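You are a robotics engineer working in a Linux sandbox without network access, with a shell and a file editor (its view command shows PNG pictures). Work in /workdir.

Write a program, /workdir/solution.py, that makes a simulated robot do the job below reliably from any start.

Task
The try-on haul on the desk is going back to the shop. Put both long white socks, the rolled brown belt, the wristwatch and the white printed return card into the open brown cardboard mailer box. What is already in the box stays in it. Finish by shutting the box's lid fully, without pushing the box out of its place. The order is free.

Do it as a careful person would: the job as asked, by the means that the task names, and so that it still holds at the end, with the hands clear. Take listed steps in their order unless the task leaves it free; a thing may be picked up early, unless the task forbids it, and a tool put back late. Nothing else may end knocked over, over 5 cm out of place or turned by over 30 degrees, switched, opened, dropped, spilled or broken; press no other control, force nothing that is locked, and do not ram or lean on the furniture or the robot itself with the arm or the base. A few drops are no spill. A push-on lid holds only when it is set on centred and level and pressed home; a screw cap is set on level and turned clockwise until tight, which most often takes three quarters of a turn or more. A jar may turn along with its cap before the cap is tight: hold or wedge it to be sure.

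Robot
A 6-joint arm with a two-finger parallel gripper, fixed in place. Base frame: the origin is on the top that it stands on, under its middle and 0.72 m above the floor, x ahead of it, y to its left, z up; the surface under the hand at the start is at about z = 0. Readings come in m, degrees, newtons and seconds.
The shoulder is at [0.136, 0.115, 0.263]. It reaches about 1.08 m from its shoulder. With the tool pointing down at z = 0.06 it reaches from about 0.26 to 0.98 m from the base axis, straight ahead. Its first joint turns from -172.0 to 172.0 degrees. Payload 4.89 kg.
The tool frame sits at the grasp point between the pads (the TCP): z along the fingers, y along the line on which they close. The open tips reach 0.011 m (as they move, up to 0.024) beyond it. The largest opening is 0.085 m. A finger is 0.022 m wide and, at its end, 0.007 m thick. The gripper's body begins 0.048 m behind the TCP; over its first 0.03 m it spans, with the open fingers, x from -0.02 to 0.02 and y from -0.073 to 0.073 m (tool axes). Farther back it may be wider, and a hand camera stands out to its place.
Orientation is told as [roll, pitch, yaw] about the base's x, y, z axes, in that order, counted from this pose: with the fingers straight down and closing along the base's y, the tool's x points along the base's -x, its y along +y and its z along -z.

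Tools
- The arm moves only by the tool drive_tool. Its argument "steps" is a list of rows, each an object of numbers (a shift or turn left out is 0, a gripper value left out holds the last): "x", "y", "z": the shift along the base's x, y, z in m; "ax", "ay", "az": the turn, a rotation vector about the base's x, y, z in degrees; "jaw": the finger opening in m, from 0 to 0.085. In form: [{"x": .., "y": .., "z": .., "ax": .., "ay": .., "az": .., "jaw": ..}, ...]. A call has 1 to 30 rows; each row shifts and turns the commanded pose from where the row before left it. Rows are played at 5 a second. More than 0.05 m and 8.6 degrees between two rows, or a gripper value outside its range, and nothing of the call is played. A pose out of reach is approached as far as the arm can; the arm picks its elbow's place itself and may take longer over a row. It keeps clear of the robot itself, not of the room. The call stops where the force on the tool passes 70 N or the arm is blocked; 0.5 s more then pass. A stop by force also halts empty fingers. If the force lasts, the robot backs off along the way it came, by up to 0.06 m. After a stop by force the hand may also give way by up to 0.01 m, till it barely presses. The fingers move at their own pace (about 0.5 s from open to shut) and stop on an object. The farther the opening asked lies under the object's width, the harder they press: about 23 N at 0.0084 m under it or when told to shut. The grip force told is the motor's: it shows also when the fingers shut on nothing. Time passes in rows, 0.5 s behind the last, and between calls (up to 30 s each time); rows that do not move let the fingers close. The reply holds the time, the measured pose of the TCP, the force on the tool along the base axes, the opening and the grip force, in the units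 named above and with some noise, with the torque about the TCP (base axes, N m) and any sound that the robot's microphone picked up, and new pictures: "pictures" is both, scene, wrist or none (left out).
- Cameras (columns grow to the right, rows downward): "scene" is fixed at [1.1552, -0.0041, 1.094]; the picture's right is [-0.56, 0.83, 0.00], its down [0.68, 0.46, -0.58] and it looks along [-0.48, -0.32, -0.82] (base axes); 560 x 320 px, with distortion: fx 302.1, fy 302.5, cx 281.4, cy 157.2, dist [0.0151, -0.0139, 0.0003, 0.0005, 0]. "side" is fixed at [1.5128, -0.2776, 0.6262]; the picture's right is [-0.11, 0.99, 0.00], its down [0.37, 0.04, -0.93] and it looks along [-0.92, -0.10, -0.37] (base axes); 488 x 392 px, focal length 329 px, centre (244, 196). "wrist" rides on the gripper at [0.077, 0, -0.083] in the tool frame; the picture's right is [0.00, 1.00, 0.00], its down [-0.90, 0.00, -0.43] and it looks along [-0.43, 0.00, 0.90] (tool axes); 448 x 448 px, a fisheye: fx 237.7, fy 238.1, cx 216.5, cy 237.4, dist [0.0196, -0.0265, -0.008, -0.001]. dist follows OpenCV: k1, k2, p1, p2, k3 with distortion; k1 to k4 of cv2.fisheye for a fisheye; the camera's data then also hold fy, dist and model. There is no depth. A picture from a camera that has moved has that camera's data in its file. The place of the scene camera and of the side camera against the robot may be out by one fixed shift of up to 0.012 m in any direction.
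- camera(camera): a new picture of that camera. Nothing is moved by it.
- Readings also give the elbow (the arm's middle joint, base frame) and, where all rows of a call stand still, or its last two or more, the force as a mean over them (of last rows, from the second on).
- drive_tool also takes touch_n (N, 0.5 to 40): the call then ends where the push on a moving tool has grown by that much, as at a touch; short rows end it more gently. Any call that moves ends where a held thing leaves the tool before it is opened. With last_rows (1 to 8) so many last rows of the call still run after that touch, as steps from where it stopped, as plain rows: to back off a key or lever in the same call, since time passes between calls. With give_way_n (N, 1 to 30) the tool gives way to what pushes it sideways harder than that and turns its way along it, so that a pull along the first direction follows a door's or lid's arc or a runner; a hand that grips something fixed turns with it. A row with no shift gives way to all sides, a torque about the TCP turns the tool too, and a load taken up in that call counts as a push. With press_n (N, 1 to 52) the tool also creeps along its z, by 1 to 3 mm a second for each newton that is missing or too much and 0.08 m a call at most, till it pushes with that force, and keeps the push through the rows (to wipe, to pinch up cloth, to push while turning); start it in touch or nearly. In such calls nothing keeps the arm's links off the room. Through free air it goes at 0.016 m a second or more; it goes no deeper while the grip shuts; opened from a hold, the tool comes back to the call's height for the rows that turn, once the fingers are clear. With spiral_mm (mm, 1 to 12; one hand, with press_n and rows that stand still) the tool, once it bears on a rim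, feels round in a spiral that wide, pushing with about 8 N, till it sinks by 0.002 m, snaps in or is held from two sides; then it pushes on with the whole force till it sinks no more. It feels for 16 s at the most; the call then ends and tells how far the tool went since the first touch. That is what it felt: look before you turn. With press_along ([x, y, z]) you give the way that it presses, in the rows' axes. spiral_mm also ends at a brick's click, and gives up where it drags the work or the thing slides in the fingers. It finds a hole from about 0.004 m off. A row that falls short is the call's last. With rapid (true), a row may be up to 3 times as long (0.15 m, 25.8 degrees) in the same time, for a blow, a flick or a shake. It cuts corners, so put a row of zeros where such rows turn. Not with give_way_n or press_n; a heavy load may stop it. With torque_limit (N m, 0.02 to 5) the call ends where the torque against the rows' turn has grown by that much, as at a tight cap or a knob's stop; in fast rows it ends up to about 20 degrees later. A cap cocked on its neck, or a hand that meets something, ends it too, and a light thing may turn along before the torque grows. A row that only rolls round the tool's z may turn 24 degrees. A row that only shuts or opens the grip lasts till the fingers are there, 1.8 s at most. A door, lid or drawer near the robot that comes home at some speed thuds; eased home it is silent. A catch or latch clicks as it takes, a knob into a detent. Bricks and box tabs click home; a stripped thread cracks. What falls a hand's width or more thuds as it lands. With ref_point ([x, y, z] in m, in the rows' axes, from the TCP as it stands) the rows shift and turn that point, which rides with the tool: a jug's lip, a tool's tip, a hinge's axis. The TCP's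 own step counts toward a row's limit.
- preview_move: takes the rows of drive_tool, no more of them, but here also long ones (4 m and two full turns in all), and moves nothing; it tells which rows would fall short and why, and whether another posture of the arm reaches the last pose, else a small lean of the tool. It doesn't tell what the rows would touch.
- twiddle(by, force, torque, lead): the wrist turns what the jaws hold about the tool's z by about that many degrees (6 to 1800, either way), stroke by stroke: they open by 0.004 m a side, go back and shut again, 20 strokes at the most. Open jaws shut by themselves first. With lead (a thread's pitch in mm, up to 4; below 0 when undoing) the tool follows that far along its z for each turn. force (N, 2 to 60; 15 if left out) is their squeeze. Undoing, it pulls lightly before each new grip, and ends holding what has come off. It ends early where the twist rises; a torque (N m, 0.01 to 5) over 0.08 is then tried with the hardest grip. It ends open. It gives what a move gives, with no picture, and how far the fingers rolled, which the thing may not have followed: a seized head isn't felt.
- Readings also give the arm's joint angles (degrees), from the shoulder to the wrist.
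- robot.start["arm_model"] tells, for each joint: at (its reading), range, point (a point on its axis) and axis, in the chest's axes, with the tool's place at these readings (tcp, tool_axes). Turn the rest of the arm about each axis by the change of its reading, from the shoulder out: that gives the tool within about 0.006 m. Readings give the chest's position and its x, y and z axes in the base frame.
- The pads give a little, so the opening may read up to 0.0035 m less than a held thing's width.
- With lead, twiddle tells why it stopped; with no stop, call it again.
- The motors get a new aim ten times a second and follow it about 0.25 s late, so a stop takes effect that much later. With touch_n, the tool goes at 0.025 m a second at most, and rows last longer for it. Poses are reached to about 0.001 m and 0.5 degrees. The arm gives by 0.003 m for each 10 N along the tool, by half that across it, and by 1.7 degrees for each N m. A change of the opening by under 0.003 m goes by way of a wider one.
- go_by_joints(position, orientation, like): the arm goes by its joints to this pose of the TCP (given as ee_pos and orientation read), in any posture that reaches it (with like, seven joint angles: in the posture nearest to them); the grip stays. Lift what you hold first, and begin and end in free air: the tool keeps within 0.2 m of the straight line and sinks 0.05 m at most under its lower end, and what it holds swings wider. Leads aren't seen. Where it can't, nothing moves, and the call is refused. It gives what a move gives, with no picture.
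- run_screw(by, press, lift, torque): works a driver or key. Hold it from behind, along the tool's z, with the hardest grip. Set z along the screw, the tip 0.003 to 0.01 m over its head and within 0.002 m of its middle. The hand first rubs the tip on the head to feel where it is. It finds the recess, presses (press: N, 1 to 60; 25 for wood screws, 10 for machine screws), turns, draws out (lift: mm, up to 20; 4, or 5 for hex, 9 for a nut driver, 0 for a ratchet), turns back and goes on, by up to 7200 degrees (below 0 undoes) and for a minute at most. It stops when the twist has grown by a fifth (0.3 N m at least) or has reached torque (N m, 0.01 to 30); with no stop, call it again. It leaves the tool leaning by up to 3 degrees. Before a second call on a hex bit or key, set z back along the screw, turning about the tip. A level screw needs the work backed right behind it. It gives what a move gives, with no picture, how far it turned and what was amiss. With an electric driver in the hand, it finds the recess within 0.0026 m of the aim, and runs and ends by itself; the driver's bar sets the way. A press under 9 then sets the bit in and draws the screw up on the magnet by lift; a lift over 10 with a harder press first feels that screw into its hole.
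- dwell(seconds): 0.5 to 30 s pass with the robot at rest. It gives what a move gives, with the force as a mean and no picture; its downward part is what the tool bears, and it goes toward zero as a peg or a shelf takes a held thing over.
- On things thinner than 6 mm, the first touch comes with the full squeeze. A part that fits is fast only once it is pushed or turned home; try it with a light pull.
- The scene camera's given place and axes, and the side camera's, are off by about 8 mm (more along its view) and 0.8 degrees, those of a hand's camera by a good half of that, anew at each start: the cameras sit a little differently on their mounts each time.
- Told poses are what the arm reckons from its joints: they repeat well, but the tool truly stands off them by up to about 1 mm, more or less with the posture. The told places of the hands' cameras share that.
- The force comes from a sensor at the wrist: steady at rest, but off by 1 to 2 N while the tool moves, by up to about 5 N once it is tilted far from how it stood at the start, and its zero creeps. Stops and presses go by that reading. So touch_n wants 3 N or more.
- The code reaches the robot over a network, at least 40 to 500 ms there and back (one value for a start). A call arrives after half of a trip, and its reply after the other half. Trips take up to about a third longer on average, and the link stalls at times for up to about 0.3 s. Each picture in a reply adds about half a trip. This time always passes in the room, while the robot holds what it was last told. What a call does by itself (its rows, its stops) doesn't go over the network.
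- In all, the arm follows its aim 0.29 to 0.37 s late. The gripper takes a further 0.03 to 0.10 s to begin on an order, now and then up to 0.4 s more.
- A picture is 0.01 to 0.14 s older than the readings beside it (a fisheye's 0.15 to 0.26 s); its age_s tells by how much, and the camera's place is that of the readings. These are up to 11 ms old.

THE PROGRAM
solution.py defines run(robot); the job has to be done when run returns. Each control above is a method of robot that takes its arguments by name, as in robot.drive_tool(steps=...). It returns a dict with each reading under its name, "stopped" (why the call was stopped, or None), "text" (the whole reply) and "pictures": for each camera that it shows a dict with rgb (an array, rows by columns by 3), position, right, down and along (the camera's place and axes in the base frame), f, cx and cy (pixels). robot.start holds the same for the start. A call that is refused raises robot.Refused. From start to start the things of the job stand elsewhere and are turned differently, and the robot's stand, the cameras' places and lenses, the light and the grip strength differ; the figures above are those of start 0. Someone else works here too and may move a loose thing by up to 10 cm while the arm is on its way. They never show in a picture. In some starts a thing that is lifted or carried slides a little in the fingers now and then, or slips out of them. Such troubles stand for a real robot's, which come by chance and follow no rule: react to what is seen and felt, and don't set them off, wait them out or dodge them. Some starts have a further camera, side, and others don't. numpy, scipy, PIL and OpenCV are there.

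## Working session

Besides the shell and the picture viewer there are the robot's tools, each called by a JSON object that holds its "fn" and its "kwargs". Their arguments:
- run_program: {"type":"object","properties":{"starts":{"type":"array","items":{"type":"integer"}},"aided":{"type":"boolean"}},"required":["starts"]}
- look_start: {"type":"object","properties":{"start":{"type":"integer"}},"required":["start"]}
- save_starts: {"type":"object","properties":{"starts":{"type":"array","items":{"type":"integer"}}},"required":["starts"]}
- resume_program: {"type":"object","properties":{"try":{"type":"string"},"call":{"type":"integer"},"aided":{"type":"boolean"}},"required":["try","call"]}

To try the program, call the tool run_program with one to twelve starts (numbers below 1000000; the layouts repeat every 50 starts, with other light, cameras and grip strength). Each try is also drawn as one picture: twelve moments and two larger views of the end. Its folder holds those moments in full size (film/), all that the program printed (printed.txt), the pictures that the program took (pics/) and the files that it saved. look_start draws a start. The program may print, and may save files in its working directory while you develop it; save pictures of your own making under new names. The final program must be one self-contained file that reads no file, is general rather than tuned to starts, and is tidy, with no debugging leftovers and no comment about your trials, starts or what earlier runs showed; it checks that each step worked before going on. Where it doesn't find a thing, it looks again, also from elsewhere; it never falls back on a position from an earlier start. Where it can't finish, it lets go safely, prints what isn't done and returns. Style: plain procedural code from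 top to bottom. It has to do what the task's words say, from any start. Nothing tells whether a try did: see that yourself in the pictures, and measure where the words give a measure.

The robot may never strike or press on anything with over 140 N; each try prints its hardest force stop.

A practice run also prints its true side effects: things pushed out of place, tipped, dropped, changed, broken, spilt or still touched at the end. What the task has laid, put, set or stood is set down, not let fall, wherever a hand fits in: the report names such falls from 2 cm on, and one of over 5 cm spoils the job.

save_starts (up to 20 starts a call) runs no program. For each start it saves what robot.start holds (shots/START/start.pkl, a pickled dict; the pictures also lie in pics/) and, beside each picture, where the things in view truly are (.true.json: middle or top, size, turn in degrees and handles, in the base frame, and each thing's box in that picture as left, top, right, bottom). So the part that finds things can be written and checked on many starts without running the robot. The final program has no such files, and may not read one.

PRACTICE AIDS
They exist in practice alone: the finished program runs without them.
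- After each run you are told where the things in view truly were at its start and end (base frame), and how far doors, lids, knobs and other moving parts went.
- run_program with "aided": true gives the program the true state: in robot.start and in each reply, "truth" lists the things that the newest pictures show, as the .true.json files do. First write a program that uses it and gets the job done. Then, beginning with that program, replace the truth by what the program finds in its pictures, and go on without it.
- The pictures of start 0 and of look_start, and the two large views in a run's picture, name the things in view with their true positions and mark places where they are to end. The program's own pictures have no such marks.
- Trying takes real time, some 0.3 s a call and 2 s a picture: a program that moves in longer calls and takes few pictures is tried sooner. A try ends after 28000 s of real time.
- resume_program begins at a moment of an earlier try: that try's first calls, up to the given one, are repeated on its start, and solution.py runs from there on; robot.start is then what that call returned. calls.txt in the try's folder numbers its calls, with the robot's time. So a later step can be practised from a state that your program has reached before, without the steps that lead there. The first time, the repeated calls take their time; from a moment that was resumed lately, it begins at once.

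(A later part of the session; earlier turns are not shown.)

```bash
cd /workdir; cat src/a_base.py src/b_cam.py
```

```text
"""Pack both socks, the belt, the watch and the return card into the mailer box, then shut its lid."""
from itertools import takewhile

import cv2
import numpy as np
from scipy.sparse.csgraph import dijkstra
from scipy.spatial import cKDTree
from scipy.spatial.transform import Rotation

# Sizes of the things (m). The box frame has x along the hinge, away from the robot,
# y from the hinge to the front wall and z up from the desk under the box's middle.
BOX_X, BOX_Y, BOX_H = 0.20, 0.17, 0.095
LID_LENGTH, LID_FLAP = 0.345, 0.045
BELT_H, BELT_IN, BELT_OUT = 0.038, 0.021, 0.043
BUCKLE, BUCKLE_SLANT = 0.034, 41
WATCH_H, DIAL = 0.027, 0.019
CARD_L, CARD_W, CARD_BAND = 0.127, 0.076, 0.018
SOCK_H, SOCK_LENGTH, SOCK_AREA = 0.015, 0.36, 0.028
BED = 0.02

HEIGHT = {'belt': BELT_H, 'watch': WATCH_H, 'card': 0.0}

# How far a thing is lifted over the desk, how high the TCP goes over the wall, and how far a doubled sock hangs (m).
LIFT, CARRY, HANG = 0.05, 0.17, 0.19

# Finger openings (m) on the way down to a thing, that show a good hold, and that let it go.
APPROACH = {'belt': 0.036, 'watch': 0.072}
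HELD_WIDTH = {'belt': (0.0015, 0.022), 'watch': (0.015, 0.05), 'sock': (0.002, 0.04), 'card': (0.0007, 0.005)}
RELEASE = {'belt': 0.022, 'watch': 0.062}

# Where the things go if there is room (box frame), and how far the card is slid over the desk's edge.
WANTED = {'belt': (-0.07, 0.08), 'watch': (0.035, 0.08), 'card': (0.1, -0.01)}
OVERHANG = 0.049

# From this far from the base (m) on, the arm is soft enough to press steadily on the desk.
STEADY = 0.52

OPEN = 0.085
UP = np.array([0.0, 0.0, 1.0])
TOOL_DOWN = np.diag([-1.0, 1.0, -1.0])

state = {}


class Mishap(Exception):
    """A step did not have the effect that it should have had."""


# ---------------------------------------------------------------- geometry

def unit(v):
    v = np.asarray(v, float)
    return v / np.linalg.norm(v)


def turn(axis, degrees):
    return Rotation.from_rotvec(unit(axis) * np.radians(degrees)).as_matrix()


def heading(degrees):
    return np.array([np.cos(np.radians(degrees)), np.sin(np.radians(degrees)), 0.0])


def azimuth(v):
    return np.degrees(np.arctan2(v[1], v[0]))


def wrap(degrees, period=360):
    return (degrees + period / 2) % period - period / 2


def at_height(p, z):
    return np.array([p[0], p[1], z])


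def radius(p):
    return np.hypot(p[0], p[1])


def hand(facing, lean=0.0, towards=None):
    """Tool axes, fingers down, the hand camera looking along `facing`; then the fingers lean `towards`."""
    towards = facing if towards is None else towards
    return turn(np.cross(towards, UP), lean) @ turn(UP, azimuth(facing)) @ TOOL_DOWN


def tip_reach(width):
    """How far the fingertips stand beyond the TCP at this opening."""
    return 0.0242 - 0.0134 * (width / OPEN) ** 2.7


def box_axes(box):
    front = heading(box['front'])
    along = np.cross(front, UP)
    return np.column_stack([along * np.sign(along @ box['centre']), front, UP])


def box_point(x, y, z):
    return state['box']['centre'] + box_axes(state['box']) @ [x, y, z]


def in_box_frame(points):
    return (np.asarray(points) - state['box']['centre']) @ box_axes(state['box'])


def lid_axes(angle):
    """In the box frame: along the hinge, from the hinge to the lid's free edge, and out of the lid's top."""
    return turn([1, 0, 0], angle)


HINGE = np.array([0.0, -BOX_Y, BOX_H])


# ---------------------------------------------------------------- the arm

def arm_pose(joints):
    """Tool position, tool axes, a point on each joint's axis and the Jacobian."""
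    model = state['model']
    R, t, axes, points = np.eye(3), state['chest'], [], []
    for at, axis, point, angle in zip(model['at'], np.array(model['axis']), np.array(model['point']), joints):
        axes.append(R @ axis)
        points.append(R @ point + t)
        if axis.any():
            joint = cv2.Rodrigues(unit(axis) * np.radians(angle - at))[0]
            t, R = R @ (point - joint @ point) + t, R @ joint
    tcp = R @ model['tcp'] + t
    jacobian = np.vstack([np.cross(axes, tcp - np.array(points)).T, 0.3 * np.array(axes).T])
    return tcp, R @ np.array(model['tool_axes']).T, np.array(points), jacobian


def arm_joints(p, R):
    """Joint angles for a tool pose, elbow up and away from the limits, or None if there are none."""
    limits = np.array(state['model']['range'], float)
    upright = Rotation.align_vectors([-UP], [R[:, 2]])[0].as_matrix() @ R
    swing = azimuth(p - 0.24 * R[:, 2]) - 12
    joints = np.array([swing, 40, 0, 80, 120, 90, wrap(swing - azimuth(-upright[:, 0]))])
    limits[6] = -360, 360
    for _ in range(25):
        tcp, axes, _, jacobian = arm_pose(joints)
        error = np.r_[p - tcp, 0.3 * cv2.Rodrigues(R @ axes.T)[0].ravel()]
        if np.linalg.norm(error) < 5e-4:
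            joints[6] = wrap(joints[6])
            easy = joints[1] > -14 and 22 < joints[3] < 156 and joints[4] < 260 and 15 < joints[5] < 165
            return joints if easy and abs(joints[6]) < 165 else None
        change = np.degrees(jacobian.T @ np.linalg.solve(jacobian @ jacobian.T + 1e-4 * np.eye(6), error))
        joints = np.clip(joints + change * min(1, 25 / np.abs(change).max()), limits[:, 0], limits[:, 1])
    return None


def hand_spheres(width):
    """The gripper, its camera and the wrist as spheres in the tool frame: x, y, z, radius."""
    h, e = width / 2, tip_reach(width)
    finger = [(0.005, h + 0.004, e - 0.006, 0.006), (-0.005, h + 0.004, e - 0.006, 0.006),
              (0, h + 0.006, e - 0.028, 0.012), (0, h + 0.014, e - 0.055, 0.02), (0, 0.048, -0.085, 0.024)]
    body = [(0, 0, -0.11, 0.04), (0, 0, -0.17, 0.045), (0, 0, -0.24, 0.06), (0.085, 0, -0.092, 0.026)]
    return np.array(finger + [(x, -y, z, r) for x, y, z, r in finger] + body)


def box_clearance(joints, width):
    """The least distance between the arm and the box's walls or lid."""
    p, R, points, _ = arm_pose(joints)
    spheres = hand_spheres(width)
    links = [points[5], points[4], 0.7 * points[4] + 0.3 * points[3]]
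    centres = in_box_frame(np.vstack([p + spheres[:, :3] @ R.T, links]))
    radii = np.r_[spheres[:, 3], 0.06, 0.06, 0.05]
    if (np.hypot(*(p + spheres[:, :3] @ R.T)[:, :2].T) - spheres[:, 3]).min() < 0.11:
        return -1.0
    folded = np.c_[np.abs(centres[:, :2]), centres[:, 2]]
    on_lid = (np.c_[folded[:, 0], centres[:, 1:]] - HINGE) @ lid_axes(state['box']['lid'])
    slabs = [(folded, (BOX_X, 0, 0), (0.002, BOX_Y, BOX_H)),
             (folded, (0, BOX_Y, 0), (BOX_X, 0.002, BOX_H)),
             (on_lid, (0, LID_LENGTH / 2, 0), (BOX_X, LID_LENGTH / 2, 0.002)),
             (on_lid, (0, LID_LENGTH, -LID_FLAP / 2), (BOX_X, 0.002, LID_FLAP / 2)),
             (on_lid, (BOX_X, LID_LENGTH / 2, -LID_FLAP / 2), (0.005, LID_LENGTH / 2, LID_FLAP / 2))]
    return min((np.linalg.norm(np.maximum(np.abs(q - middle) - half, 0), axis=1) - radii).min()
               for q, middle, half in slabs)


def usable(p, R, width, margin=0.012):
    """Whether the arm reaches a pose, clear of the box and without folding the hand onto its forearm."""
    joints = arm_joints(p, R)
    if joints is None or abs(joints[4] - 135) + 1.5 * joints[5] > 321:
        return False
    return box_clearance(joints, width) > margin


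def worth_trying(p, R):
    """A grip that has been tried twice at the same place is not tried again."""
    return sum(radius(p - q) < 0.03 and np.trace(R.T @ axes) > 2.99 for q, axes in state['tried']) < 2


def least_lean(points, facing, width):
    """The most upright hand that reaches all these points, leaning away from or towards the robot."""
    for lean in (0, 8, -8, 16, -16, 24, -24, 32, 40, 48):
        R = hand(facing, lean, at_height(points[0], 0))
        if all(usable(p, R, width) for p in points):
            return R
    return None


# ---------------------------------------------------------------- moving

def note(reply):
    state['reply'] = reply
    state['p'] = np.array(reply['ee_pos'], float)
    state['R'] = Rotation.from_euler('xyz', reply['orientation'], degrees=True).as_matrix() @ TOOL_DOWN
    state['joints'] = np.array(reply['joint angles'], float)
    state['width'] = reply['width']
    return reply


def rows_through(poses, step=0.045, angle=8.0):
    """Rows that lead from the present pose through the poses (position, axes, opening or None)."""
    rows, p0, R0, w0 = [], state['p'], state['R'], state['width']
    for p, R, width in poses:
        change = np.r_[p - p0, Rotation.from_matrix(R @ R0.T).as_rotvec(degrees=True)]
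        count = int(np.ceil(max(np.linalg.norm(change[:3]) / step, np.linalg.norm(change[3:]) / angle, 1e-6)))
        for k in range(1, count + 1):
            rows.append(dict(zip(('x', 'y', 'z', 'ax', 'ay', 'az'), (change / count).tolist())))
            if width is not None:
                rows[-1]['jaw'] = float(np.clip(w0 + (width - w0) * k / count, 0, OPEN))
        p0, R0, w0 = p, R, w0 if width is None else width
    return rows


def play(rows, touch=None, **options):
    """Play the rows. With `touch` (N), tell whether a touch ended them; any other stop is a mishap."""
    if touch is not None:
        options['touch_n'] = touch
    for first in range(0, len(rows), 30):
        try:
            stopped = note(state['robot'].drive_tool(steps=rows[first:first + 30], **options))['stopped']
        except state['robot'].Refused as refusal:
            raise Mishap(str(refusal))
        if stopped and touch is not None and 'as was asked' in stopped:
            return True
        if stopped:
            raise Mishap(stopped)
    return False


def move(p, R=None, width=None, step=0.045, touch=None):
    return play(rows_through([(p, state['R'] if R is None else R, width)], step), touch)


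def set_fingers(width):
    play([{'jaw': float(width)}, {}])


def joint_path(start, end, step):
    """Tool poses along the straight way in joint space, about one row apart."""
    coarse = [arm_pose(start + (end - start) * k / 8)[:2] for k in range(9)]
    rows = max(max(np.linalg.norm(b[0] - a[0]) / step,
                   np.degrees(Rotation.from_matrix(b[1] @ a[1].T).magnitude()) / 8.0)
               for a, b in zip(coarse, coarse[1:]))
    count = int(np.ceil(8.5 * rows + 1e-6))
    return [start + (end - start) * k / count for k in range(1, count + 1)]


def over(p, R, height):
    """A point at this height over p, or as little nearer to the middle of the arm's reach as need be; and its joints."""
    for shift in (0, 0.03, 0.06, 0.09, 0.12):
        q = at_height(p + shift * np.sign(0.6 - radius(p)) * unit(at_height(p, 0)), height)
        joints = arm_joints(q, R)
        if joints is not None:
            return q, joints
    raise Mishap('the place is out of reach')


def travel(p, R, width=None, step=0.045, height=0.15):
    """Go up, across and down to a pose, round the box's lid if it is in the way."""
    here, here_axes = state['p'], state['R']
    if radius(p - here) < 0.06 and Rotation.from_matrix(R @ here_axes.T).magnitude() < 0.6:
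        height = 0
    lifted, start = over(here, here_axes, height) if here[2] < height - 0.003 else (here, state['joints'])
    above, end = over(p, R, max(p[2], height))
    corner = box_point(-BOX_X - 0.1, BOX_Y, max(lifted[2], above[2], 0.25))
    around = arm_joints(corner, hand(corner))
    for stops in ([start, end], [start, around, end]):
        if any(stop is None for stop in stops):
            continue
        path = [joints for a, b in zip(stops, stops[1:]) for joints in joint_path(a, b, step)]
        needed = min(0.02, 0.7 * box_clearance(start, state['width']), 0.7 * box_clearance(end, state['width']))
        if all(box_clearance(joints, state['width']) > needed for joints in path):
            break
    else:
        raise Mishap('no free way round the box')
    floor = min(lifted[2], above[2])
    poses = [(lifted, here_axes, None)] if lifted[2] > here[2] else []
    for tcp, axes, _, _ in map(arm_pose, path[:-1]):
        poses.append((at_height(tcp, max(tcp[2], floor)), axes, None))
    poses.append((above, R, width))
    if np.linalg.norm(above - p) > 0.002:
        poses.append((p, R, None))
    play(rows_through(poses, step))
    if np.linalg.norm(state['p'] - p) > 0.012:
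        raise Mishap('the arm fell short of its aim')


# ---------------------------------------------------------------- cameras

def project(camera, points):
    """Pixels of points given in the base frame."""
    d = np.asarray(points, float) - camera['position']
    x, y, z = d @ camera['right'], d @ camera['down'], d @ camera['along']
    k = camera.get('dist')
    if camera.get('model') == 'fisheye':
        r = np.hypot(x, y) + 1e-12
        angle = np.arctan2(r, z)
        a2 = np.minimum(angle, 1.25) ** 2
        scale = angle * (1 + a2 * (k[0] + a2 * (k[1] + a2 * (k[2] + a2 * k[3])))) / r
    else:
        scale = 1 / np.maximum(z, 0.02)
        if k is not None:
            r2 = np.minimum((x * x + y * y) * scale ** 2, 2.0)
            scale = scale * (1 + r2 * (k[0] + r2 * (k[1] + r2 * k[4])))
    return np.stack([camera['f'] * x * scale + camera['cx'],
                     camera.get('fy', camera['f']) * y * scale + camera['cy']], -1)


def fill_hull(image, camera, points, value=1):
    pixels = np.clip(project(camera, points), -2000, 2000)
    cv2.fillConvexPoly(image, cv2.convexHull(np.int32(pixels * 8)), value, shift=3)


def outline(corners):
    """Points along the sides of a polygon, as a fisheye shows them bent."""
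    corners = np.array(corners, float)
    return np.vstack([corners + (np.roll(corners, -1, axis=0) - corners) * k / 6 for k in range(6)])


def box_silhouette(camera, box, grow=0.0):
    x, y = BOX_X + grow, BOX_Y + grow
    body = np.vstack([outline([(-x, -y, z), (x, -y, z), (x, y, z), (-x, y, z)]) for z in (0, BOX_H + grow)])
    lid = np.vstack([outline([(-x, near, z), (x, near, z), (x, LID_LENGTH + grow, z), (-x, LID_LENGTH + grow, z)])
                     for near, z in ((0, grow), (0.04, -LID_FLAP - grow))])
    mask = np.zeros(camera['rgb'].shape[:2], np.uint8)
    for part in (body, HINGE + lid @ lid_axes(box['lid']).T):
        fill_hull(mask, camera, box['centre'] + part @ box_axes(box).T)
    return mask


def robot_silhouette(camera):
    """The pixels of the hand camera that show the gripper or the arm."""
    mask = np.zeros(camera['rgb'].shape[:2], np.uint8)
    h, e = state['width'] / 2, tip_reach(state['width'])
    slices = [(0.014, h - 0.004, h + 0.011, e + 0.004), (0.016, h - 0.004, h + 0.02, e - 0.03),
              (0.022, h - 0.006, h + 0.036, e - 0.038), (0.022, 0.0, 0.075, -0.085)]
    for side in (1, -1):
        for pair in zip(slices, slices[1:]):
            corners = [(x * s, y * side, z) for x, inner, outer, z in pair for s in (1, -1) for y in (inner, outer)]
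            fill_hull(mask, camera, state['p'] + np.array(corners) @ state['R'].T)
    palm = [(x, y, z) for x, z in ((0.02, -0.05), (-0.02, -0.05), (0.04, -0.1)) for y in (-0.04, 0, 0.04)]
    fill_hull(mask, camera, state['p'] + np.array(palm) @ state['R'].T)
    points = arm_pose(state['joints'])[2]
    upper_elbow = points[3] + points[1] - points[0]
    for a, b in ((at_height(points[0], 0.1), points[0]), (points[0], points[1]), (points[1], upper_elbow)):
        for point in np.linspace(a, b, 8):
            size = camera['f'] * 0.11 / max(np.linalg.norm(point - camera['position']), 0.1)
            cv2.circle(mask, tuple(int(v) for v in project(camera, point)), int(size), 1, -1)
    return mask


def colour_gains(rgb):
    """Gains that take a camera's colour cast out, judged by the grey and white things in its picture."""
    pixels = cv2.blur(rgb, (5, 5)).reshape(-1, 3).astype(np.float32)
    pixels = pixels[(pixels.min(1) > 20) & (pixels.max(1) < 245)]
    gains = np.ones(3, np.float32)
    for spread in (0.35, 0.2, 0.12):
        balanced = pixels * gains
        grey = np.ptp(balanced, axis=1) < spread * balanced.max(1)
        if grey.sum() > 200:
            mean = (pixels[grey] * pixels[grey, 1:2]).mean(0)
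            gains = mean[1] / mean
    return gains


def prepare(picture, name):
    """Add balanced colours, scaled so that white is near 1, and the mask of the pixels that show the room."""
    camera = {key: np.array(value) if isinstance(value, list) else value for key, value in picture.items()}
    rgb = np.ascontiguousarray(camera['rgb'])
    if name not in state['gains']:
        state['gains'][name] = colour_gains(rgb)
    colour = rgb.astype(np.float32) * state['gains'][name]
    seen = np.ones(rgb.shape[:2], bool)
    if name == 'wrist':
        v, u = np.indices(seen.shape)
        seen = (np.hypot(u - camera['cx'], v - camera['cy']) < 0.99 * camera['f']) & (robot_silhouette(camera) == 0)
    r, g, b = cv2.split(cv2.blur(colour, (3, 3)))
    wood = seen & (r > 1.6 * g) & (r > 15)
    if wood.mean() > 0.05:
        state['white'][name] = float(np.clip(7.0 * np.percentile((r - g)[wood], 70), 120, 260))
    camera['colour'] = colour / state['white'].get(name, 220.0)
    camera['seen'] = seen
    return camera


def look(name='wrist'):
    if name == 'wrist':
        play([{}])
    return prepare(state['robot'].camera(camera=name)['pictures'][name], name)


def is_desk(colour):
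    """The red-brown wood, also where a lamp glares on it or a shadow lies on it."""
    r, g, b = cv2.split(cv2.GaussianBlur(colour, (0, 0), 1.2))
    return (r - g > np.minimum(0.055, 0.3 * r + 0.008)) & (g - b < 0.4 * (r - b) + 0.008) & (g < 0.6)


def is_cardboard(colour):
    r, g, b = cv2.split(cv2.GaussianBlur(colour, (0, 0), 0.8))
    return (r > 0.14) & (r - b > 0.25 * r) & (r - b < 0.8 * r) & (g - b > 0.42 * (r - b)) & (g < 0.93 * r)


def top_view(camera, centre, half, z, pitch, inside=False):
    """The picture laid flat on the level plane at z. It holds what lies outside the box, inside it or (None) both."""
    steps = np.arange(-round(half / pitch), round(half / pitch) + 1) * pitch
    x, y = np.meshgrid(centre[0] + steps, centre[1] + steps)
    points = np.stack([x, y, np.full_like(x, z)], -1)
    pixels = project(camera, points).astype(np.float32)
    seen = camera['seen'] & (box_silhouette(camera, state['box'], 0.004) == 0) if inside is False else camera['seen']
    seen = cv2.remap(np.uint8(seen), pixels[..., 0], pixels[..., 1], cv2.INTER_NEAREST) > 0
    if inside:
        seen &= (np.abs(in_box_frame(points)[..., :2]) < (BOX_X, BOX_Y)).all(-1)
    colour = cv2.remap(camera['colour'], pixels[..., 0], pixels[..., 1], cv2.INTER_LINEAR)
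    return {'colour': colour, 'seen': seen, 'points': points, 'pitch': pitch}


def place_of(view, cells):
    """Base-frame points of (column, row) cells of a top view."""
    cells = np.asarray(cells, float)
    return view['points'][0, 0] + np.concatenate([cells, np.zeros_like(cells[..., :1])], -1) * view['pitch']


def sample(view, image, points, outside=0):
    """Values of an image of a top view at base-frame points."""
    cells = np.int32(np.round((np.asarray(points)[..., :2] - view['points'][0, 0, :2]) / view['pitch']))
    within = ((cells >= 0) & (cells < image.shape[0])).all(-1)
    cells = np.clip(cells, 0, image.shape[0] - 1)
    return np.where(within, image[cells[..., 1], cells[..., 0]], outside)


# ---------------------------------------------------------------- finding the box

def box_evidence(camera):
    """Per pixel: how much it speaks for lying within the box's outline."""
    cardboard = is_cardboard(camera['colour'])
    return np.where(cardboard, 1.0, np.where(is_desk(camera['colour']), -1.0, -0.4)).astype(np.float32) * camera['seen']


def fit_box(cameras, box, size, least, fit_lid=False):
    """Shift and turn the box's outline, in ever smaller steps, until it covers the cardboard best."""
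    evidence = [box_evidence(camera) for camera in cameras]
    totals = [max((image > 0).sum(), 500) for image in evidence]

    def cover(candidate):
        return np.mean([image[box_silhouette(camera, candidate) > 0].sum() / total
                        for camera, image, total in zip(cameras, evidence, totals)])

    best = cover(box)
    while size >= least:
        changes = [{'centre': box['centre'] + size * heading(a)} for a in range(0, 360, 60)]
        changes += [{'front': box['front'] + s * 250 * size} for s in (1, -1)]
        changes += [{'lid': max(box['lid'] + s * 250 * size, 0)} for s in (1, -1) if fit_lid]
        score, k = max((cover({**box, **change}), k) for k, change in enumerate(changes))
        if score > best:
            best, box = score, {**box, **changes[k]}
        else:
            size /= 2
    return best, box


def lid_angle(camera, angles):
    """That one of the angles at which the lid's outline covers the cardboard best."""
    evidence = box_evidence(camera)
    return max(angles, key=lambda lid: evidence[box_silhouette(camera, {**state['box'], 'lid': lid}) > 0].sum())


def guess_box(cameras):
    """The pose of the open box from pictures taken from afar, and how well it fits them."""
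    steps = np.arange(-1.2, 1.2, 0.04)
    points = np.stack(np.meshgrid(steps, steps, [0.12]), -1).reshape(-1, 3)
    votes = np.zeros(len(points))
    for camera in cameras:
        cardboard = cv2.blur(np.float32(is_cardboard(camera['colour']) & camera['seen']), (61, 61))
        pixels = project(camera, points).astype(np.float32)
        votes += cv2.remap(cardboard, pixels[:, :1], pixels[:, 1:], cv2.INTER_LINEAR).ravel()
    middle = at_height(points[np.argmax(votes)], 0)
    fits = [fit_box(cameras, {'centre': middle + 0.1 * heading(a), 'front': a, 'lid': 110.0}, 0.06, 0.03)
            for a in range(0, 360, 45)]
    return fit_box(cameras, max(fits, key=lambda fit: fit[0])[1], 0.02, 0.004, fit_lid=True)
```

```bash
cd /workdir; cat src/c_find.py src/d_seek.py
```

```text
# ---------------------------------------------------------------- finding the things

def ring_mean(view, image, inner, outer):
    """Round each cell, the mean of the image over a ring, and the part of the ring that is seen."""
    n = int(outer / view['pitch']) + 1
    distance = np.hypot(*np.mgrid[-n:n + 1, -n:n + 1]) * view['pitch']
    kernel = np.float32((distance >= inner) & (distance <= outer))
    kernel /= kernel.sum()
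    seen = np.float32(view['seen'])
    part = cv2.filter2D(seen, -1, kernel, borderType=cv2.BORDER_CONSTANT)
    return cv2.filter2D(np.float32(image) * seen, -1, kernel, borderType=cv2.BORDER_CONSTANT) / np.maximum(part, 0.05), part


def sector_means(view, image, centre, inner, outer, count=12):
    """The image's mean in each sector of a ring; nan where the sector is hidden."""
    directions = np.array([heading(a) for a in (np.arange(count * 4) - 1.5) * 90 / count])
    points = centre + np.linspace(inner, outer, 8)[None, :, None] * directions[:, None]
    values = sample(view, image, points).reshape(count, -1)
    seen = sample(view, view['seen'], points, False).reshape(count, -1)
    return np.where(seen.mean(1) > 0.4, (values * seen).sum(1) / np.maximum(seen.sum(1), 1), np.nan)


def peaks(view, response, least, count=6):
    response = response.copy()
    for _ in range(count):
        _, top, _, cell = cv2.minMaxLoc(response)
        if top < least:
            return
        yield place_of(view, cell)
        cv2.circle(response, cell, int(0.04 / view['pitch']), -1, -1)


def whiteness(view):
    return view['colour'].min(-1)


def seen_at(view, camera, points):
    """Where points above or below its plane show in a top view."""
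    rays = points - camera['position']
    return camera['position'] + rays * (view['points'][0, 0, 2] - camera['position'][2]) / rays[..., 2:]


def find_buckle(camera, view, middle):
    """The upright brass frame that stands off a belt's roll at a slant: how clear it is, its foot and its direction."""
    _, g, b = cv2.split(view['colour'])
    brass = np.minimum(cv2.morphologyEx(g - 0.4 * b, cv2.MORPH_TOPHAT, disc(view, 0.004)), 0.12)
    brass = cv2.GaussianBlur(brass, (0, 0), 0.0012 / view['pitch'])
    fits = []
    for slant in (BUCKLE_SLANT, -BUCKLE_SLANT):
        for angle in range(0, 360, 2):
            foot, axis = middle + (BELT_OUT + 0.001) * heading(angle), heading(angle + slant)
            bar = foot + np.r_[np.linspace(0.008, BUCKLE, 10), np.linspace(0.01, 0.025, 10) + BUCKLE][:, None] * axis
            top, bottom = (sample(view, brass * view['seen'], seen_at(view, camera, bar - z * UP)) for z in (0.002, 0.035))
            score = np.percentile(top[:10], 30) + top[:10].mean() + 0.5 * bottom[:10].mean() - top[10:].mean()
            fits.append((score * (1 if slant > 0 else 0.85), foot - middle, axis))
    return max(fits, key=lambda fit: fit[0])


def find_belts(camera, centre, half):
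    """Rolled belts: rings of light brown coils round an empty core."""
    view = top_view(camera, centre, half, BELT_H, 0.001 if half < 0.2 else 0.002)
    r, g, b = cv2.split(view['colour'])
    fine = cv2.GaussianBlur(g, (0, 0), 0.0005 / view['pitch'])
    stripes = np.abs(fine - cv2.GaussianBlur(g, (0, 0), 0.002 / view['pitch']))
    smooth = cv2.GaussianBlur(view['colour'], (0, 0), 0.002 / view['pitch'])
    warm = np.clip((0.9 - smooth[..., 2] / (smooth[..., 0] + 0.01)) / 0.14, 0, 1) * (smooth[..., 1] < 0.68)
    leather = warm * (2 * np.minimum(stripes, 0.06) + np.clip((g - b) - 0.25 * (r - b), -0.03, 0.05))
    coils, part = ring_mean(view, leather, BELT_IN + 0.002, BELT_OUT - 0.002)
    around = ring_mean(view, leather, BELT_OUT + 0.003, BELT_OUT + 0.012)[0]
    core = ring_mean(view, leather, 0, BELT_IN - 0.003)[0]
    found = []
    for p in peaks(view, np.float32((coils - 0.6 * around - 0.4 * core) * (part > 0.55)), 0.008):
        sectors = sector_means(view, leather, p, BELT_IN + 0.002, BELT_OUT - 0.002)
        score = np.nanpercentile(sectors, 15) - np.nanmedian(sector_means(view, leather, p, BELT_OUT + 0.006, 0.06))
        if score > 0.008:
            clear, foot, axis = find_buckle(camera, view, p)
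            found.append({'p': at_height(p, 0), 'score': score + 0.25 * clear, 'buckle': foot, 'axis': axis})
    return sorted(found, key=lambda thing: -thing['score'])


def find_strap(camera, view, middle):
    """The black band with sharp sides that leaves a dial both ways: how clear it is, and its direction."""
    smooth = cv2.GaussianBlur(view['colour'], (0, 0), 1.0)
    black = (smooth.max(-1) < 0.4) & (np.ptp(smooth, axis=-1) < 0.3 * smooth.max(-1) + 0.01)
    lines = np.array([[(a, c, -0.005) for a in np.linspace(0.023, 0.037, 8)] for c in (-0.015, -0.007, 0, 0.007, 0.015)])
    points = seen_at(view, camera, middle + np.array([lines @ turn(UP, angle).T for angle in range(0, 360, 3)]))
    seen = sample(view, view['seen'], points, False)
    shade = np.stack([sample(view, channel, points) for channel in cv2.split(np.log(smooth + 0.04))], -1)
    sides = np.minimum(np.linalg.norm(shade[:, [0, 4]] - shade[:, [1, 3]], axis=-1) / 0.8, 1)
    cover = np.where(seen, sample(view, black, points), 0.4)[:, 1:4].mean((1, 2))
    cover = (cover * (0.25 + 0.75 * np.where(seen[:, [0, 4]], sides, 0.5).mean((1, 2)))).reshape(2, -1).mean(0)
    weights = np.maximum(cover - 0.8 * cover.max(), 0)
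    return cover.max(), np.degrees(np.angle(weights @ np.exp(2j * np.radians(np.arange(0, 180, 3))))) / 2


def find_watches(camera, centre, half):
    """Watches: a white dial with darker surroundings and a strap."""
    view = top_view(camera, centre, half, WATCH_H, 0.001 if half < 0.2 else 0.002)
    white = np.minimum(whiteness(view), 0.8)
    dial, part = ring_mean(view, white, 0, DIAL - 0.001)
    around = ring_mean(view, white, DIAL + 0.003, DIAL + 0.01)[0]
    found = []
    for p in peaks(view, np.float32((dial - around) * (part > 0.7)), 0.15):
        face = sector_means(view, white, p, 0.006, DIAL - 0.005, 6)
        rim = sector_means(view, white, p, DIAL + 0.007, DIAL + 0.013)
        contrast = np.nanmin(face) - np.nanpercentile(rim, 88)
        strap, angle = find_strap(camera, view, p)
        if contrast > 0.12 and strap > 0.1:
            score = contrast + 0.5 * (strap - 0.3) - 0.03 * np.isnan(rim).sum()
            found.append({'p': at_height(p, 0), 'score': score, 'axis': heading(angle)})
    for turned in find_turned_watches(camera, view) if state['slips'] else []:
        rivals = [watch for watch in found if radius(turned['p'] - watch['p']) < 0.035]
        if all(watch['score'] < turned['score'] - 0.1 for watch in rivals):
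            found = [watch for watch in found if radius(turned['p'] - watch['p']) >= 0.035] + [turned]
    return sorted(found, key=lambda thing: -thing['score'])


def fit_shape(camera, view, mask, parts, p, angle):
    """Shift and turn a shape of convex parts till its outline matches the mask best: overlap, place and angle."""
    def overlap(p, angle):
        shape = np.zeros(mask.shape, np.uint8)
        for part in parts:
            cells = (seen_at(view, camera, p + part @ turn(UP, angle).T) - view['points'][0, 0])[:, :2] / view['pitch']
            cv2.fillConvexPoly(shape, cv2.convexHull(np.int32(cells * 8)), 1, shift=3)
        shown = (shape > 0) & view['seen']
        return (shown & mask).sum() / ((shown | mask).sum() + 0.3 * (shape.sum() - shown.sum()))

    best, size = overlap(p, angle), 0.008
    while size >= 0.001:
        choices = [(p + size * heading(a), angle) for a in range(0, 360, 60)] + [(p, angle + s * 1500 * size) for s in (1, -1)]
        score, k = max((overlap(*choice), k) for k, choice in enumerate(choices))
        if score > best:
            best, (p, angle) = score, choices[k]
        else:
            size /= 2
    return best, p, angle


def watch_shape(roll):
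    """The corners of a watch's strap and of its case, as it lies when rolled about its long axis."""
    strap = [(x * s, y, z) for x, z in ((0.037, 0), (0.043, 0.009), (0.037, 0.018)) for s in (1, -1) for y in (-0.0105, 0.0105)]
    case = [DIAL * heading(a) + z * UP for a in range(0, 360, 30) for z in (0.018, WATCH_H)]
    parts = [(np.array(part) - WATCH_H / 2 * UP) @ turn([1, 0, 0], roll).T for part in (strap, case)]
    return [part - np.vstack(parts)[:, 2].min() * UP for part in parts]


def find_turned_watches(camera, view):
    """Watches that have slipped out and lie on their side or their dial: a grey shape on the wood."""
    r, g, b = cv2.split(cv2.GaussianBlur(view['colour'], (0, 0), 0.001 / view['pitch']))
    grey = filled(view['seen'] & (r - g < 0.12 * r + 0.006) & (np.abs(g - b) < 0.2 * g + 0.008))
    found = []
    for blob in blobs(cv2.morphologyEx(grey, cv2.MORPH_OPEN, disc(view, 0.004)), 0.0012 / view['pitch'] ** 2):
        cell, size, angle = cv2.minAreaRect(cv2.findNonZero(np.uint8(blob)))
        p, angle = at_height(place_of(view, cell), 0), angle if size[0] > size[1] else angle + 90
        near_slip = radius(p) > 0.24 and any(radius(p - place) < 0.35 for place in state['slips'])
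        if near_slip and 0.06 < max(size) * view['pitch'] < 0.12 and np.percentile(g[blob], 30) < 0.5:
            overlap, p, angle = max((fit_shape(camera, view, blob, watch_shape(roll), p, angle) for roll in (180, 65, -65)),
                                    key=lambda fit: fit[0])
            around = (cv2.dilate(np.uint8(blob), disc(view, 0.012)) > 0) & ~blob
            wood = np.where(view['seen'], r - g > 0.12 * r, 0.5)[around].mean()
            found.append({'p': p, 'score': 2 * overlap + wood - 1.8, 'axis': heading(angle)})
    return found


def blobs(mask, least):
    count, labels, stats, _ = cv2.connectedComponentsWithStats(np.uint8(mask))
    return [labels == k for k in range(1, count) if stats[k, cv2.CC_STAT_AREA] >= least]


def disc(view, size):
    n = 2 * int(round(size / view['pitch'])) + 1
    return cv2.getStructuringElement(cv2.MORPH_ELLIPSE, (n, n))


def filled(mask):
    contours = cv2.findContours(np.uint8(mask), cv2.RETR_EXTERNAL, cv2.CHAIN_APPROX_SIMPLE)[0]
    return cv2.drawContours(np.zeros(mask.shape, np.uint8), contours, -1, 1, -1)


def pale(view, least):
    """White or light grey, as neither the wood under a lamp's glare nor the cardboard is."""
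    r, g, b = cv2.split(cv2.GaussianBlur(view['colour'], (0, 0), 0.8))
    return view['seen'] & (np.minimum(g, b) > least) & (np.abs(r - b) < 0.25 * r) & ((r - g < 0.035) | (g > 0.55))


def longest_run(values, flags):
    """The first and the last value of the longest stretch of set flags."""
    edges = np.flatnonzero(np.diff(np.r_[0, flags, 0])).reshape(-1, 2)
    if not len(edges):
        return 0.0, 0.0
    first, end = edges[np.argmax(edges[:, 1] - edges[:, 0])]
    return values[first], values[end - 1]


def measure_card(view, white, blob):
    """The card that a white blob is part of, or None. Face up, it has a dark lettered band along one side."""
    cell, size, angle = cv2.minAreaRect(cv2.findNonZero(np.uint8(blob)))
    length = max(size) * view['pitch']
    axis = heading(angle if size[0] > size[1] else angle + 90)
    across, middle = np.cross(UP, axis), place_of(view, cell)
    offsets = np.arange(-0.07, 0.07, 0.001)
    points = middle + offsets[:, None, None] * across + np.linspace(-0.47, 0.47, 60)[:, None] * length * axis
    hidden = np.minimum(1 - sample(view, view['seen'], points).mean(1), 0.45)
    low, high = longest_run(offsets, sample(view, white * view['seen'], points).mean(1) + hidden > 0.93)
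    if abs(length - CARD_L) > 0.02 or not 0.38 < (high - low) / length < 0.68 or min(size) > 0.7 * max(size):
        return None
    score, missing = 1 - 8 * abs(length - CARD_L), max(CARD_W / CARD_L * length - (high - low), 0)
    if missing > 0.01:
        red, _, blue = cv2.split(view['colour'])
        printed = sample(view, np.float32(red - blue < 0.03 + 0.15 * red) + white, points).mean(1)
        below, above = (printed[np.abs(offsets - band) < CARD_BAND / 3].mean()
                        for band in (low - CARD_BAND / 2, high + CARD_BAND / 2))
        if max(below, above) < 0.6:
            return None
        low, high = (low - missing, high) if below > above else (low, high + missing)
        score += 0.5
    return {'p': middle + (low + high) / 2 * across, 'axis': axis, 'score': score}


def find_cards(camera, centre, half):
    """Cards: white oblongs of the right size, told from the glare on the wood at two levels of brightness."""
    view = top_view(camera, centre, half, 0.0, 0.001 if half < 0.2 else 0.002)
    cards, found = [], []
    for level in (0.45, 0.58):
        white = filled(pale(view, level))
        solid = cv2.morphologyEx(white, cv2.MORPH_OPEN, disc(view, 0.01))
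        cards += [measure_card(view, white, blob) for blob in blobs(solid, 0.004 / view['pitch'] ** 2)]
    for card in sorted(filter(None, cards), key=lambda thing: -thing['score']):
        if all(radius(card['p'] - other['p']) > 0.04 for other in found):
            found.append(card)
    return found


def spine(view, blob):
    """The middle line of a long blob, end to end, and the distance along it."""
    depth = cv2.distanceTransform(np.uint8(blob), cv2.DIST_L2, 5)
    cells = np.argwhere(blob[::2, ::2])[:, ::-1] * 2
    graph = cKDTree(cells).sparse_distance_matrix(cKDTree(cells), 4.6, output_type='coo_matrix')
    start = np.argmax(np.nan_to_num(dijkstra(graph, indices=len(cells) // 2), posinf=0))
    end = np.argmax(np.nan_to_num(dijkstra(graph, indices=start), posinf=0))
    room = depth[cells[:, 1], cells[:, 0]] + 1
    graph.data = graph.data / (room[graph.row] + room[graph.col]) ** 2
    before = dijkstra(graph, indices=start, return_predecessors=True)[1]
    path = [end]
    while before[path[-1]] >= 0:
        path.append(before[path[-1]])
    line = place_of(view, cells[path])
    return line, np.r_[0, np.cumsum(np.linalg.norm(np.diff(line, axis=0), axis=1))]


def find_socks(camera, centre, half):
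    """Socks: large white blobs with grey toes and heels. Each is given by its middle, counted from the toe."""
    view = top_view(camera, centre, half, SOCK_H, 0.003)
    white = cv2.morphologyEx(np.uint8(pale(view, 0.55)), cv2.MORPH_OPEN, disc(view, 0.009))
    cloth = filled(pale(view, 0.33) & (cv2.dilate(white, disc(view, 0.06)) > 0))
    found = []
    for neck in (0.012, 0.021, 0.03):
        found = []
        for blob in blobs(cv2.morphologyEx(cloth, cv2.MORPH_OPEN, disc(view, neck)), 0.0095 / view['pitch'] ** 2):
            area = blob.sum() * view['pitch'] ** 2
            line, distance = spine(view, blob)
            middle = min(distance[-1], SOCK_LENGTH + 0.01) / 2
            ends = [np.median(sample(view, whiteness(view), line[np.abs(distance - d) < 0.018])) for d in (0.02, distance[-1] - 0.02)]
            middle = middle if ends[0] < ends[1] else distance[-1] - middle
            before, p, after = (line[np.argmin(np.abs(distance - middle - d))] for d in (-0.045, 0, 0.045))
            if (white[blob] > 0).mean() > 0.4 and radius(p) > 0.2 and radius(after - before) > 0:
                found.append({'p': at_height(p, 0), 'axis': unit(after - before), 'area': area, 'line': line,
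                              'length': distance[-1], 'score': min(area / SOCK_AREA, 1)})
        if all(sock['area'] < 1.25 * SOCK_AREA for sock in found):
            break
    return sorted(found, key=lambda thing: -thing['score'])


def draped_sock(before, camera):
    """The place where a sock hangs over one of the box's walls, which the picture `before` shows bare."""
    old, view = (top_view(one, state['box']['centre'], 0.25, BOX_H + 0.005, 0.002, None) for one in (before, camera))
    white = pale(view, 0.25) & old['seen'] & (cv2.dilate(np.uint8(pale(old, 0.25)), disc(view, 0.002)) == 0)
    for x, y, reach in ((-BOX_X, 0, BOX_Y), (BOX_X, 0, BOX_Y), (0, BOX_Y, BOX_X)):
        middle = box_point(x, y, BOX_H)
        out = unit(middle - box_point(0, 0, BOX_H))
        along, steps = np.cross(UP, out), np.arange(-reach, reach, 0.002)
        points = middle + steps[:, None, None] * along + np.linspace(-0.01, 0.01, 11)[:, None] * out
        first, last = longest_run(steps, sample(view, white, points, False).mean(1) > 0.8)
        if last - first > 0.014:
            p = middle + (first + last) / 2 * along
            return {'p': p, 'axis': along, 'line': p[None], 'length': 0.0, 'camera': camera}
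    return None


FINDERS = {'belt': find_belts, 'watch': find_watches, 'card': find_cards, 'sock': find_socks}
SURE = {'belt': 0.07, 'watch': 0.56, 'card': 0.8, 'sock': 0.33}


def desk_edge(camera, centre, half):
    """The straight edge of the desk that shows most in the picture: a point on it and the outward direction."""
    view = top_view(camera, centre, half, 0.0, 0.002)
    desk = cv2.medianBlur(np.uint8(is_desk(view['colour'])), 5) > 0
    clear = cv2.erode(np.uint8(view['seen']), disc(view, 0.006)) > 0
    border = desk & clear & (cv2.erode(np.uint8(desk), np.ones((3, 3), np.uint8)) == 0)
    points = view['points'][border]
    lines = cv2.HoughLines(np.uint8(border) * 255, 2, np.pi / 360, int(0.1 / view['pitch']))
    for distance, angle in ([] if lines is None else lines[:60, 0]):
        normal = heading(np.degrees(angle))
        point = place_of(view, normal[:2] * distance)
        for band in (0.008, 0.004):
            on_line = points[np.abs((points - point) @ normal) < band]
            point = on_line.mean(0)
            normal = np.r_[np.linalg.svd(on_line[:, :2] - point[:2], full_matrices=False)[2][1], 0]
        normal = normal * np.sign((point - state['box']['centre']) @ normal)
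        beyond = view['seen'] & (np.abs((view['points'] - point) @ normal - 0.06) < 0.05)
        if beyond.sum() > 500 and desk[beyond].mean() < 0.12 and abs(point @ normal) < 0.45:
            return {'p': point + 0.001 * normal, 'out': normal}
    return None


# ---------------------------------------------------------------- looking round

def view_of(point, distance, side=0):
    """Aim the open hand at a point from about this far and take a picture; `side` counts on to other sides."""
    outward = unit(at_height(point, 0))
    swings = (0, 40, -40) if radius(point) > 0.42 else (100, -100, 140, -140)
    for back in (distance, distance + 0.08, distance + 0.16):
        for lean in (0, 12, -12, 24, -24, 36, 48):
            for swing in np.roll(swings, -side):
                R = hand(turn(UP, swing) @ outward, lean, outward)
                if usable(point - back * R[:, 2], R, OPEN, 0.03):
                    travel(point - back * R[:, 2], R, OPEN)
                    return look()
    raise Mishap('there is no way to look at that place')


def view_inside():
    """Look into the box from above, and note where it stands."""
    camera = view_of(box_point(-0.02, 0, 0), 0.26)
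    box = fit_box([camera], state['box'], 0.008, 0.004)[1]
    if radius(box['centre'] - state['box']['centre']) > 0.02:
        state['box'] = box
    state['inside'] = camera
    return camera


def view_lid():
    """Look along the hinge, which shows how far the lid is open."""
    along = box_axes(state['box'])[:, 0]
    travel(box_point(-BOX_X - 0.14, 0, 0.38), hand(along, 25), OPEN)
    camera = look()
    state['box']['lid'] = lid_angle(camera, np.arange(0.0, 135, 3))
    score, state['box'] = fit_box([camera], state['box'], 0.016, 0.002, fit_lid=True)
    return score, camera


def find_box():
    """Find the box in the first pictures, or else with the hand turned elsewhere, and confirm it from close by."""
    pictures = state['robot'].start['pictures']
    cameras = [prepare(pictures[name], name) for name in ('wrist', 'scene')]
    for swing in (0, -50, 100, -150):
        if swing:
            about = turn(UP, swing)
            if arm_joints(about @ state['p'], about @ state['R']) is None:
                continue
            play(rows_through([(turn(UP, swing * k / 20) @ state['p'], turn(UP, swing * k / 20) @ state['R'], None)
                               for k in range(1, 21)]))
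            cameras = [look(), look('scene')]
        score, state['box'] = guess_box(cameras)
        if score > 0.4:
            score, camera = view_lid()
            if score > 0.6:
                state['views'] = [camera, cameras[0]]
                state['box'] = fit_box([camera, view_inside()], state['box'], 0.004, 0.002, fit_lid=True)[1]
                return
    raise Mishap('the box was not found')


def nearest(things, point):
    return min(things, key=lambda thing: radius(thing['p'] - point), default=None)


def confirm(kind, point):
    """Take a close look at a place, from another side after each miss; return the thing if it is there or near by."""
    camera = view_of(at_height(point, 0), 0.28 if kind == 'sock' else 0.18, state['misses'])
    things = FINDERS[kind](camera, point, 0.4 if kind == 'sock' else 0.17)
    thing = nearest([thing for thing in things if thing['score'] > SURE[kind]], point)
    state['misses'] = 0 if thing else state['misses'] + 1
    return thing and {**thing, 'camera': camera}


def desk_spots():
    """Places round the box from which the desk within reach is seen."""
    spots = [box_point(x, y, 0) for x, y in ((-0.42, 0.3), (-0.08, 0.36), (-0.42, -0.08), (-0.66, 0.08), (0.16, 0.36),
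                                                  (-0.52, 0.46), (-0.26, 0.4))]
    return [spot for spot in spots if 0.25 < radius(spot) < 1.1]


def seek(kind, hints=()):
    """Find a thing on the desk: where it was last, where earlier pictures show it, then from all round the box."""
    sources = [('place', hint) for hint in hints] + [('picture', camera) for camera in state['views']]
    for source, value in sources + [('spot', spot) for spot in desk_spots()]:
        try:
            if source == 'place':
                guesses = [value]
            else:
                camera = view_of(value, 0.3) if source == 'spot' else value
                things = FINDERS[kind](camera, at_height(camera['position'] + 0.3 * camera['along'], 0), 0.6)
                guesses = [thing['p'] for thing in things
                           if thing['score'] > 0.75 * SURE[kind] and 0.15 < radius(thing['p']) < 1.15]
            for guess in guesses[:2]:
                thing = confirm(kind, guess)
                if thing:
                    return thing
        except Mishap as mishap:
            print('while looking for the %s: %s' % (kind, mishap))
    return None
```

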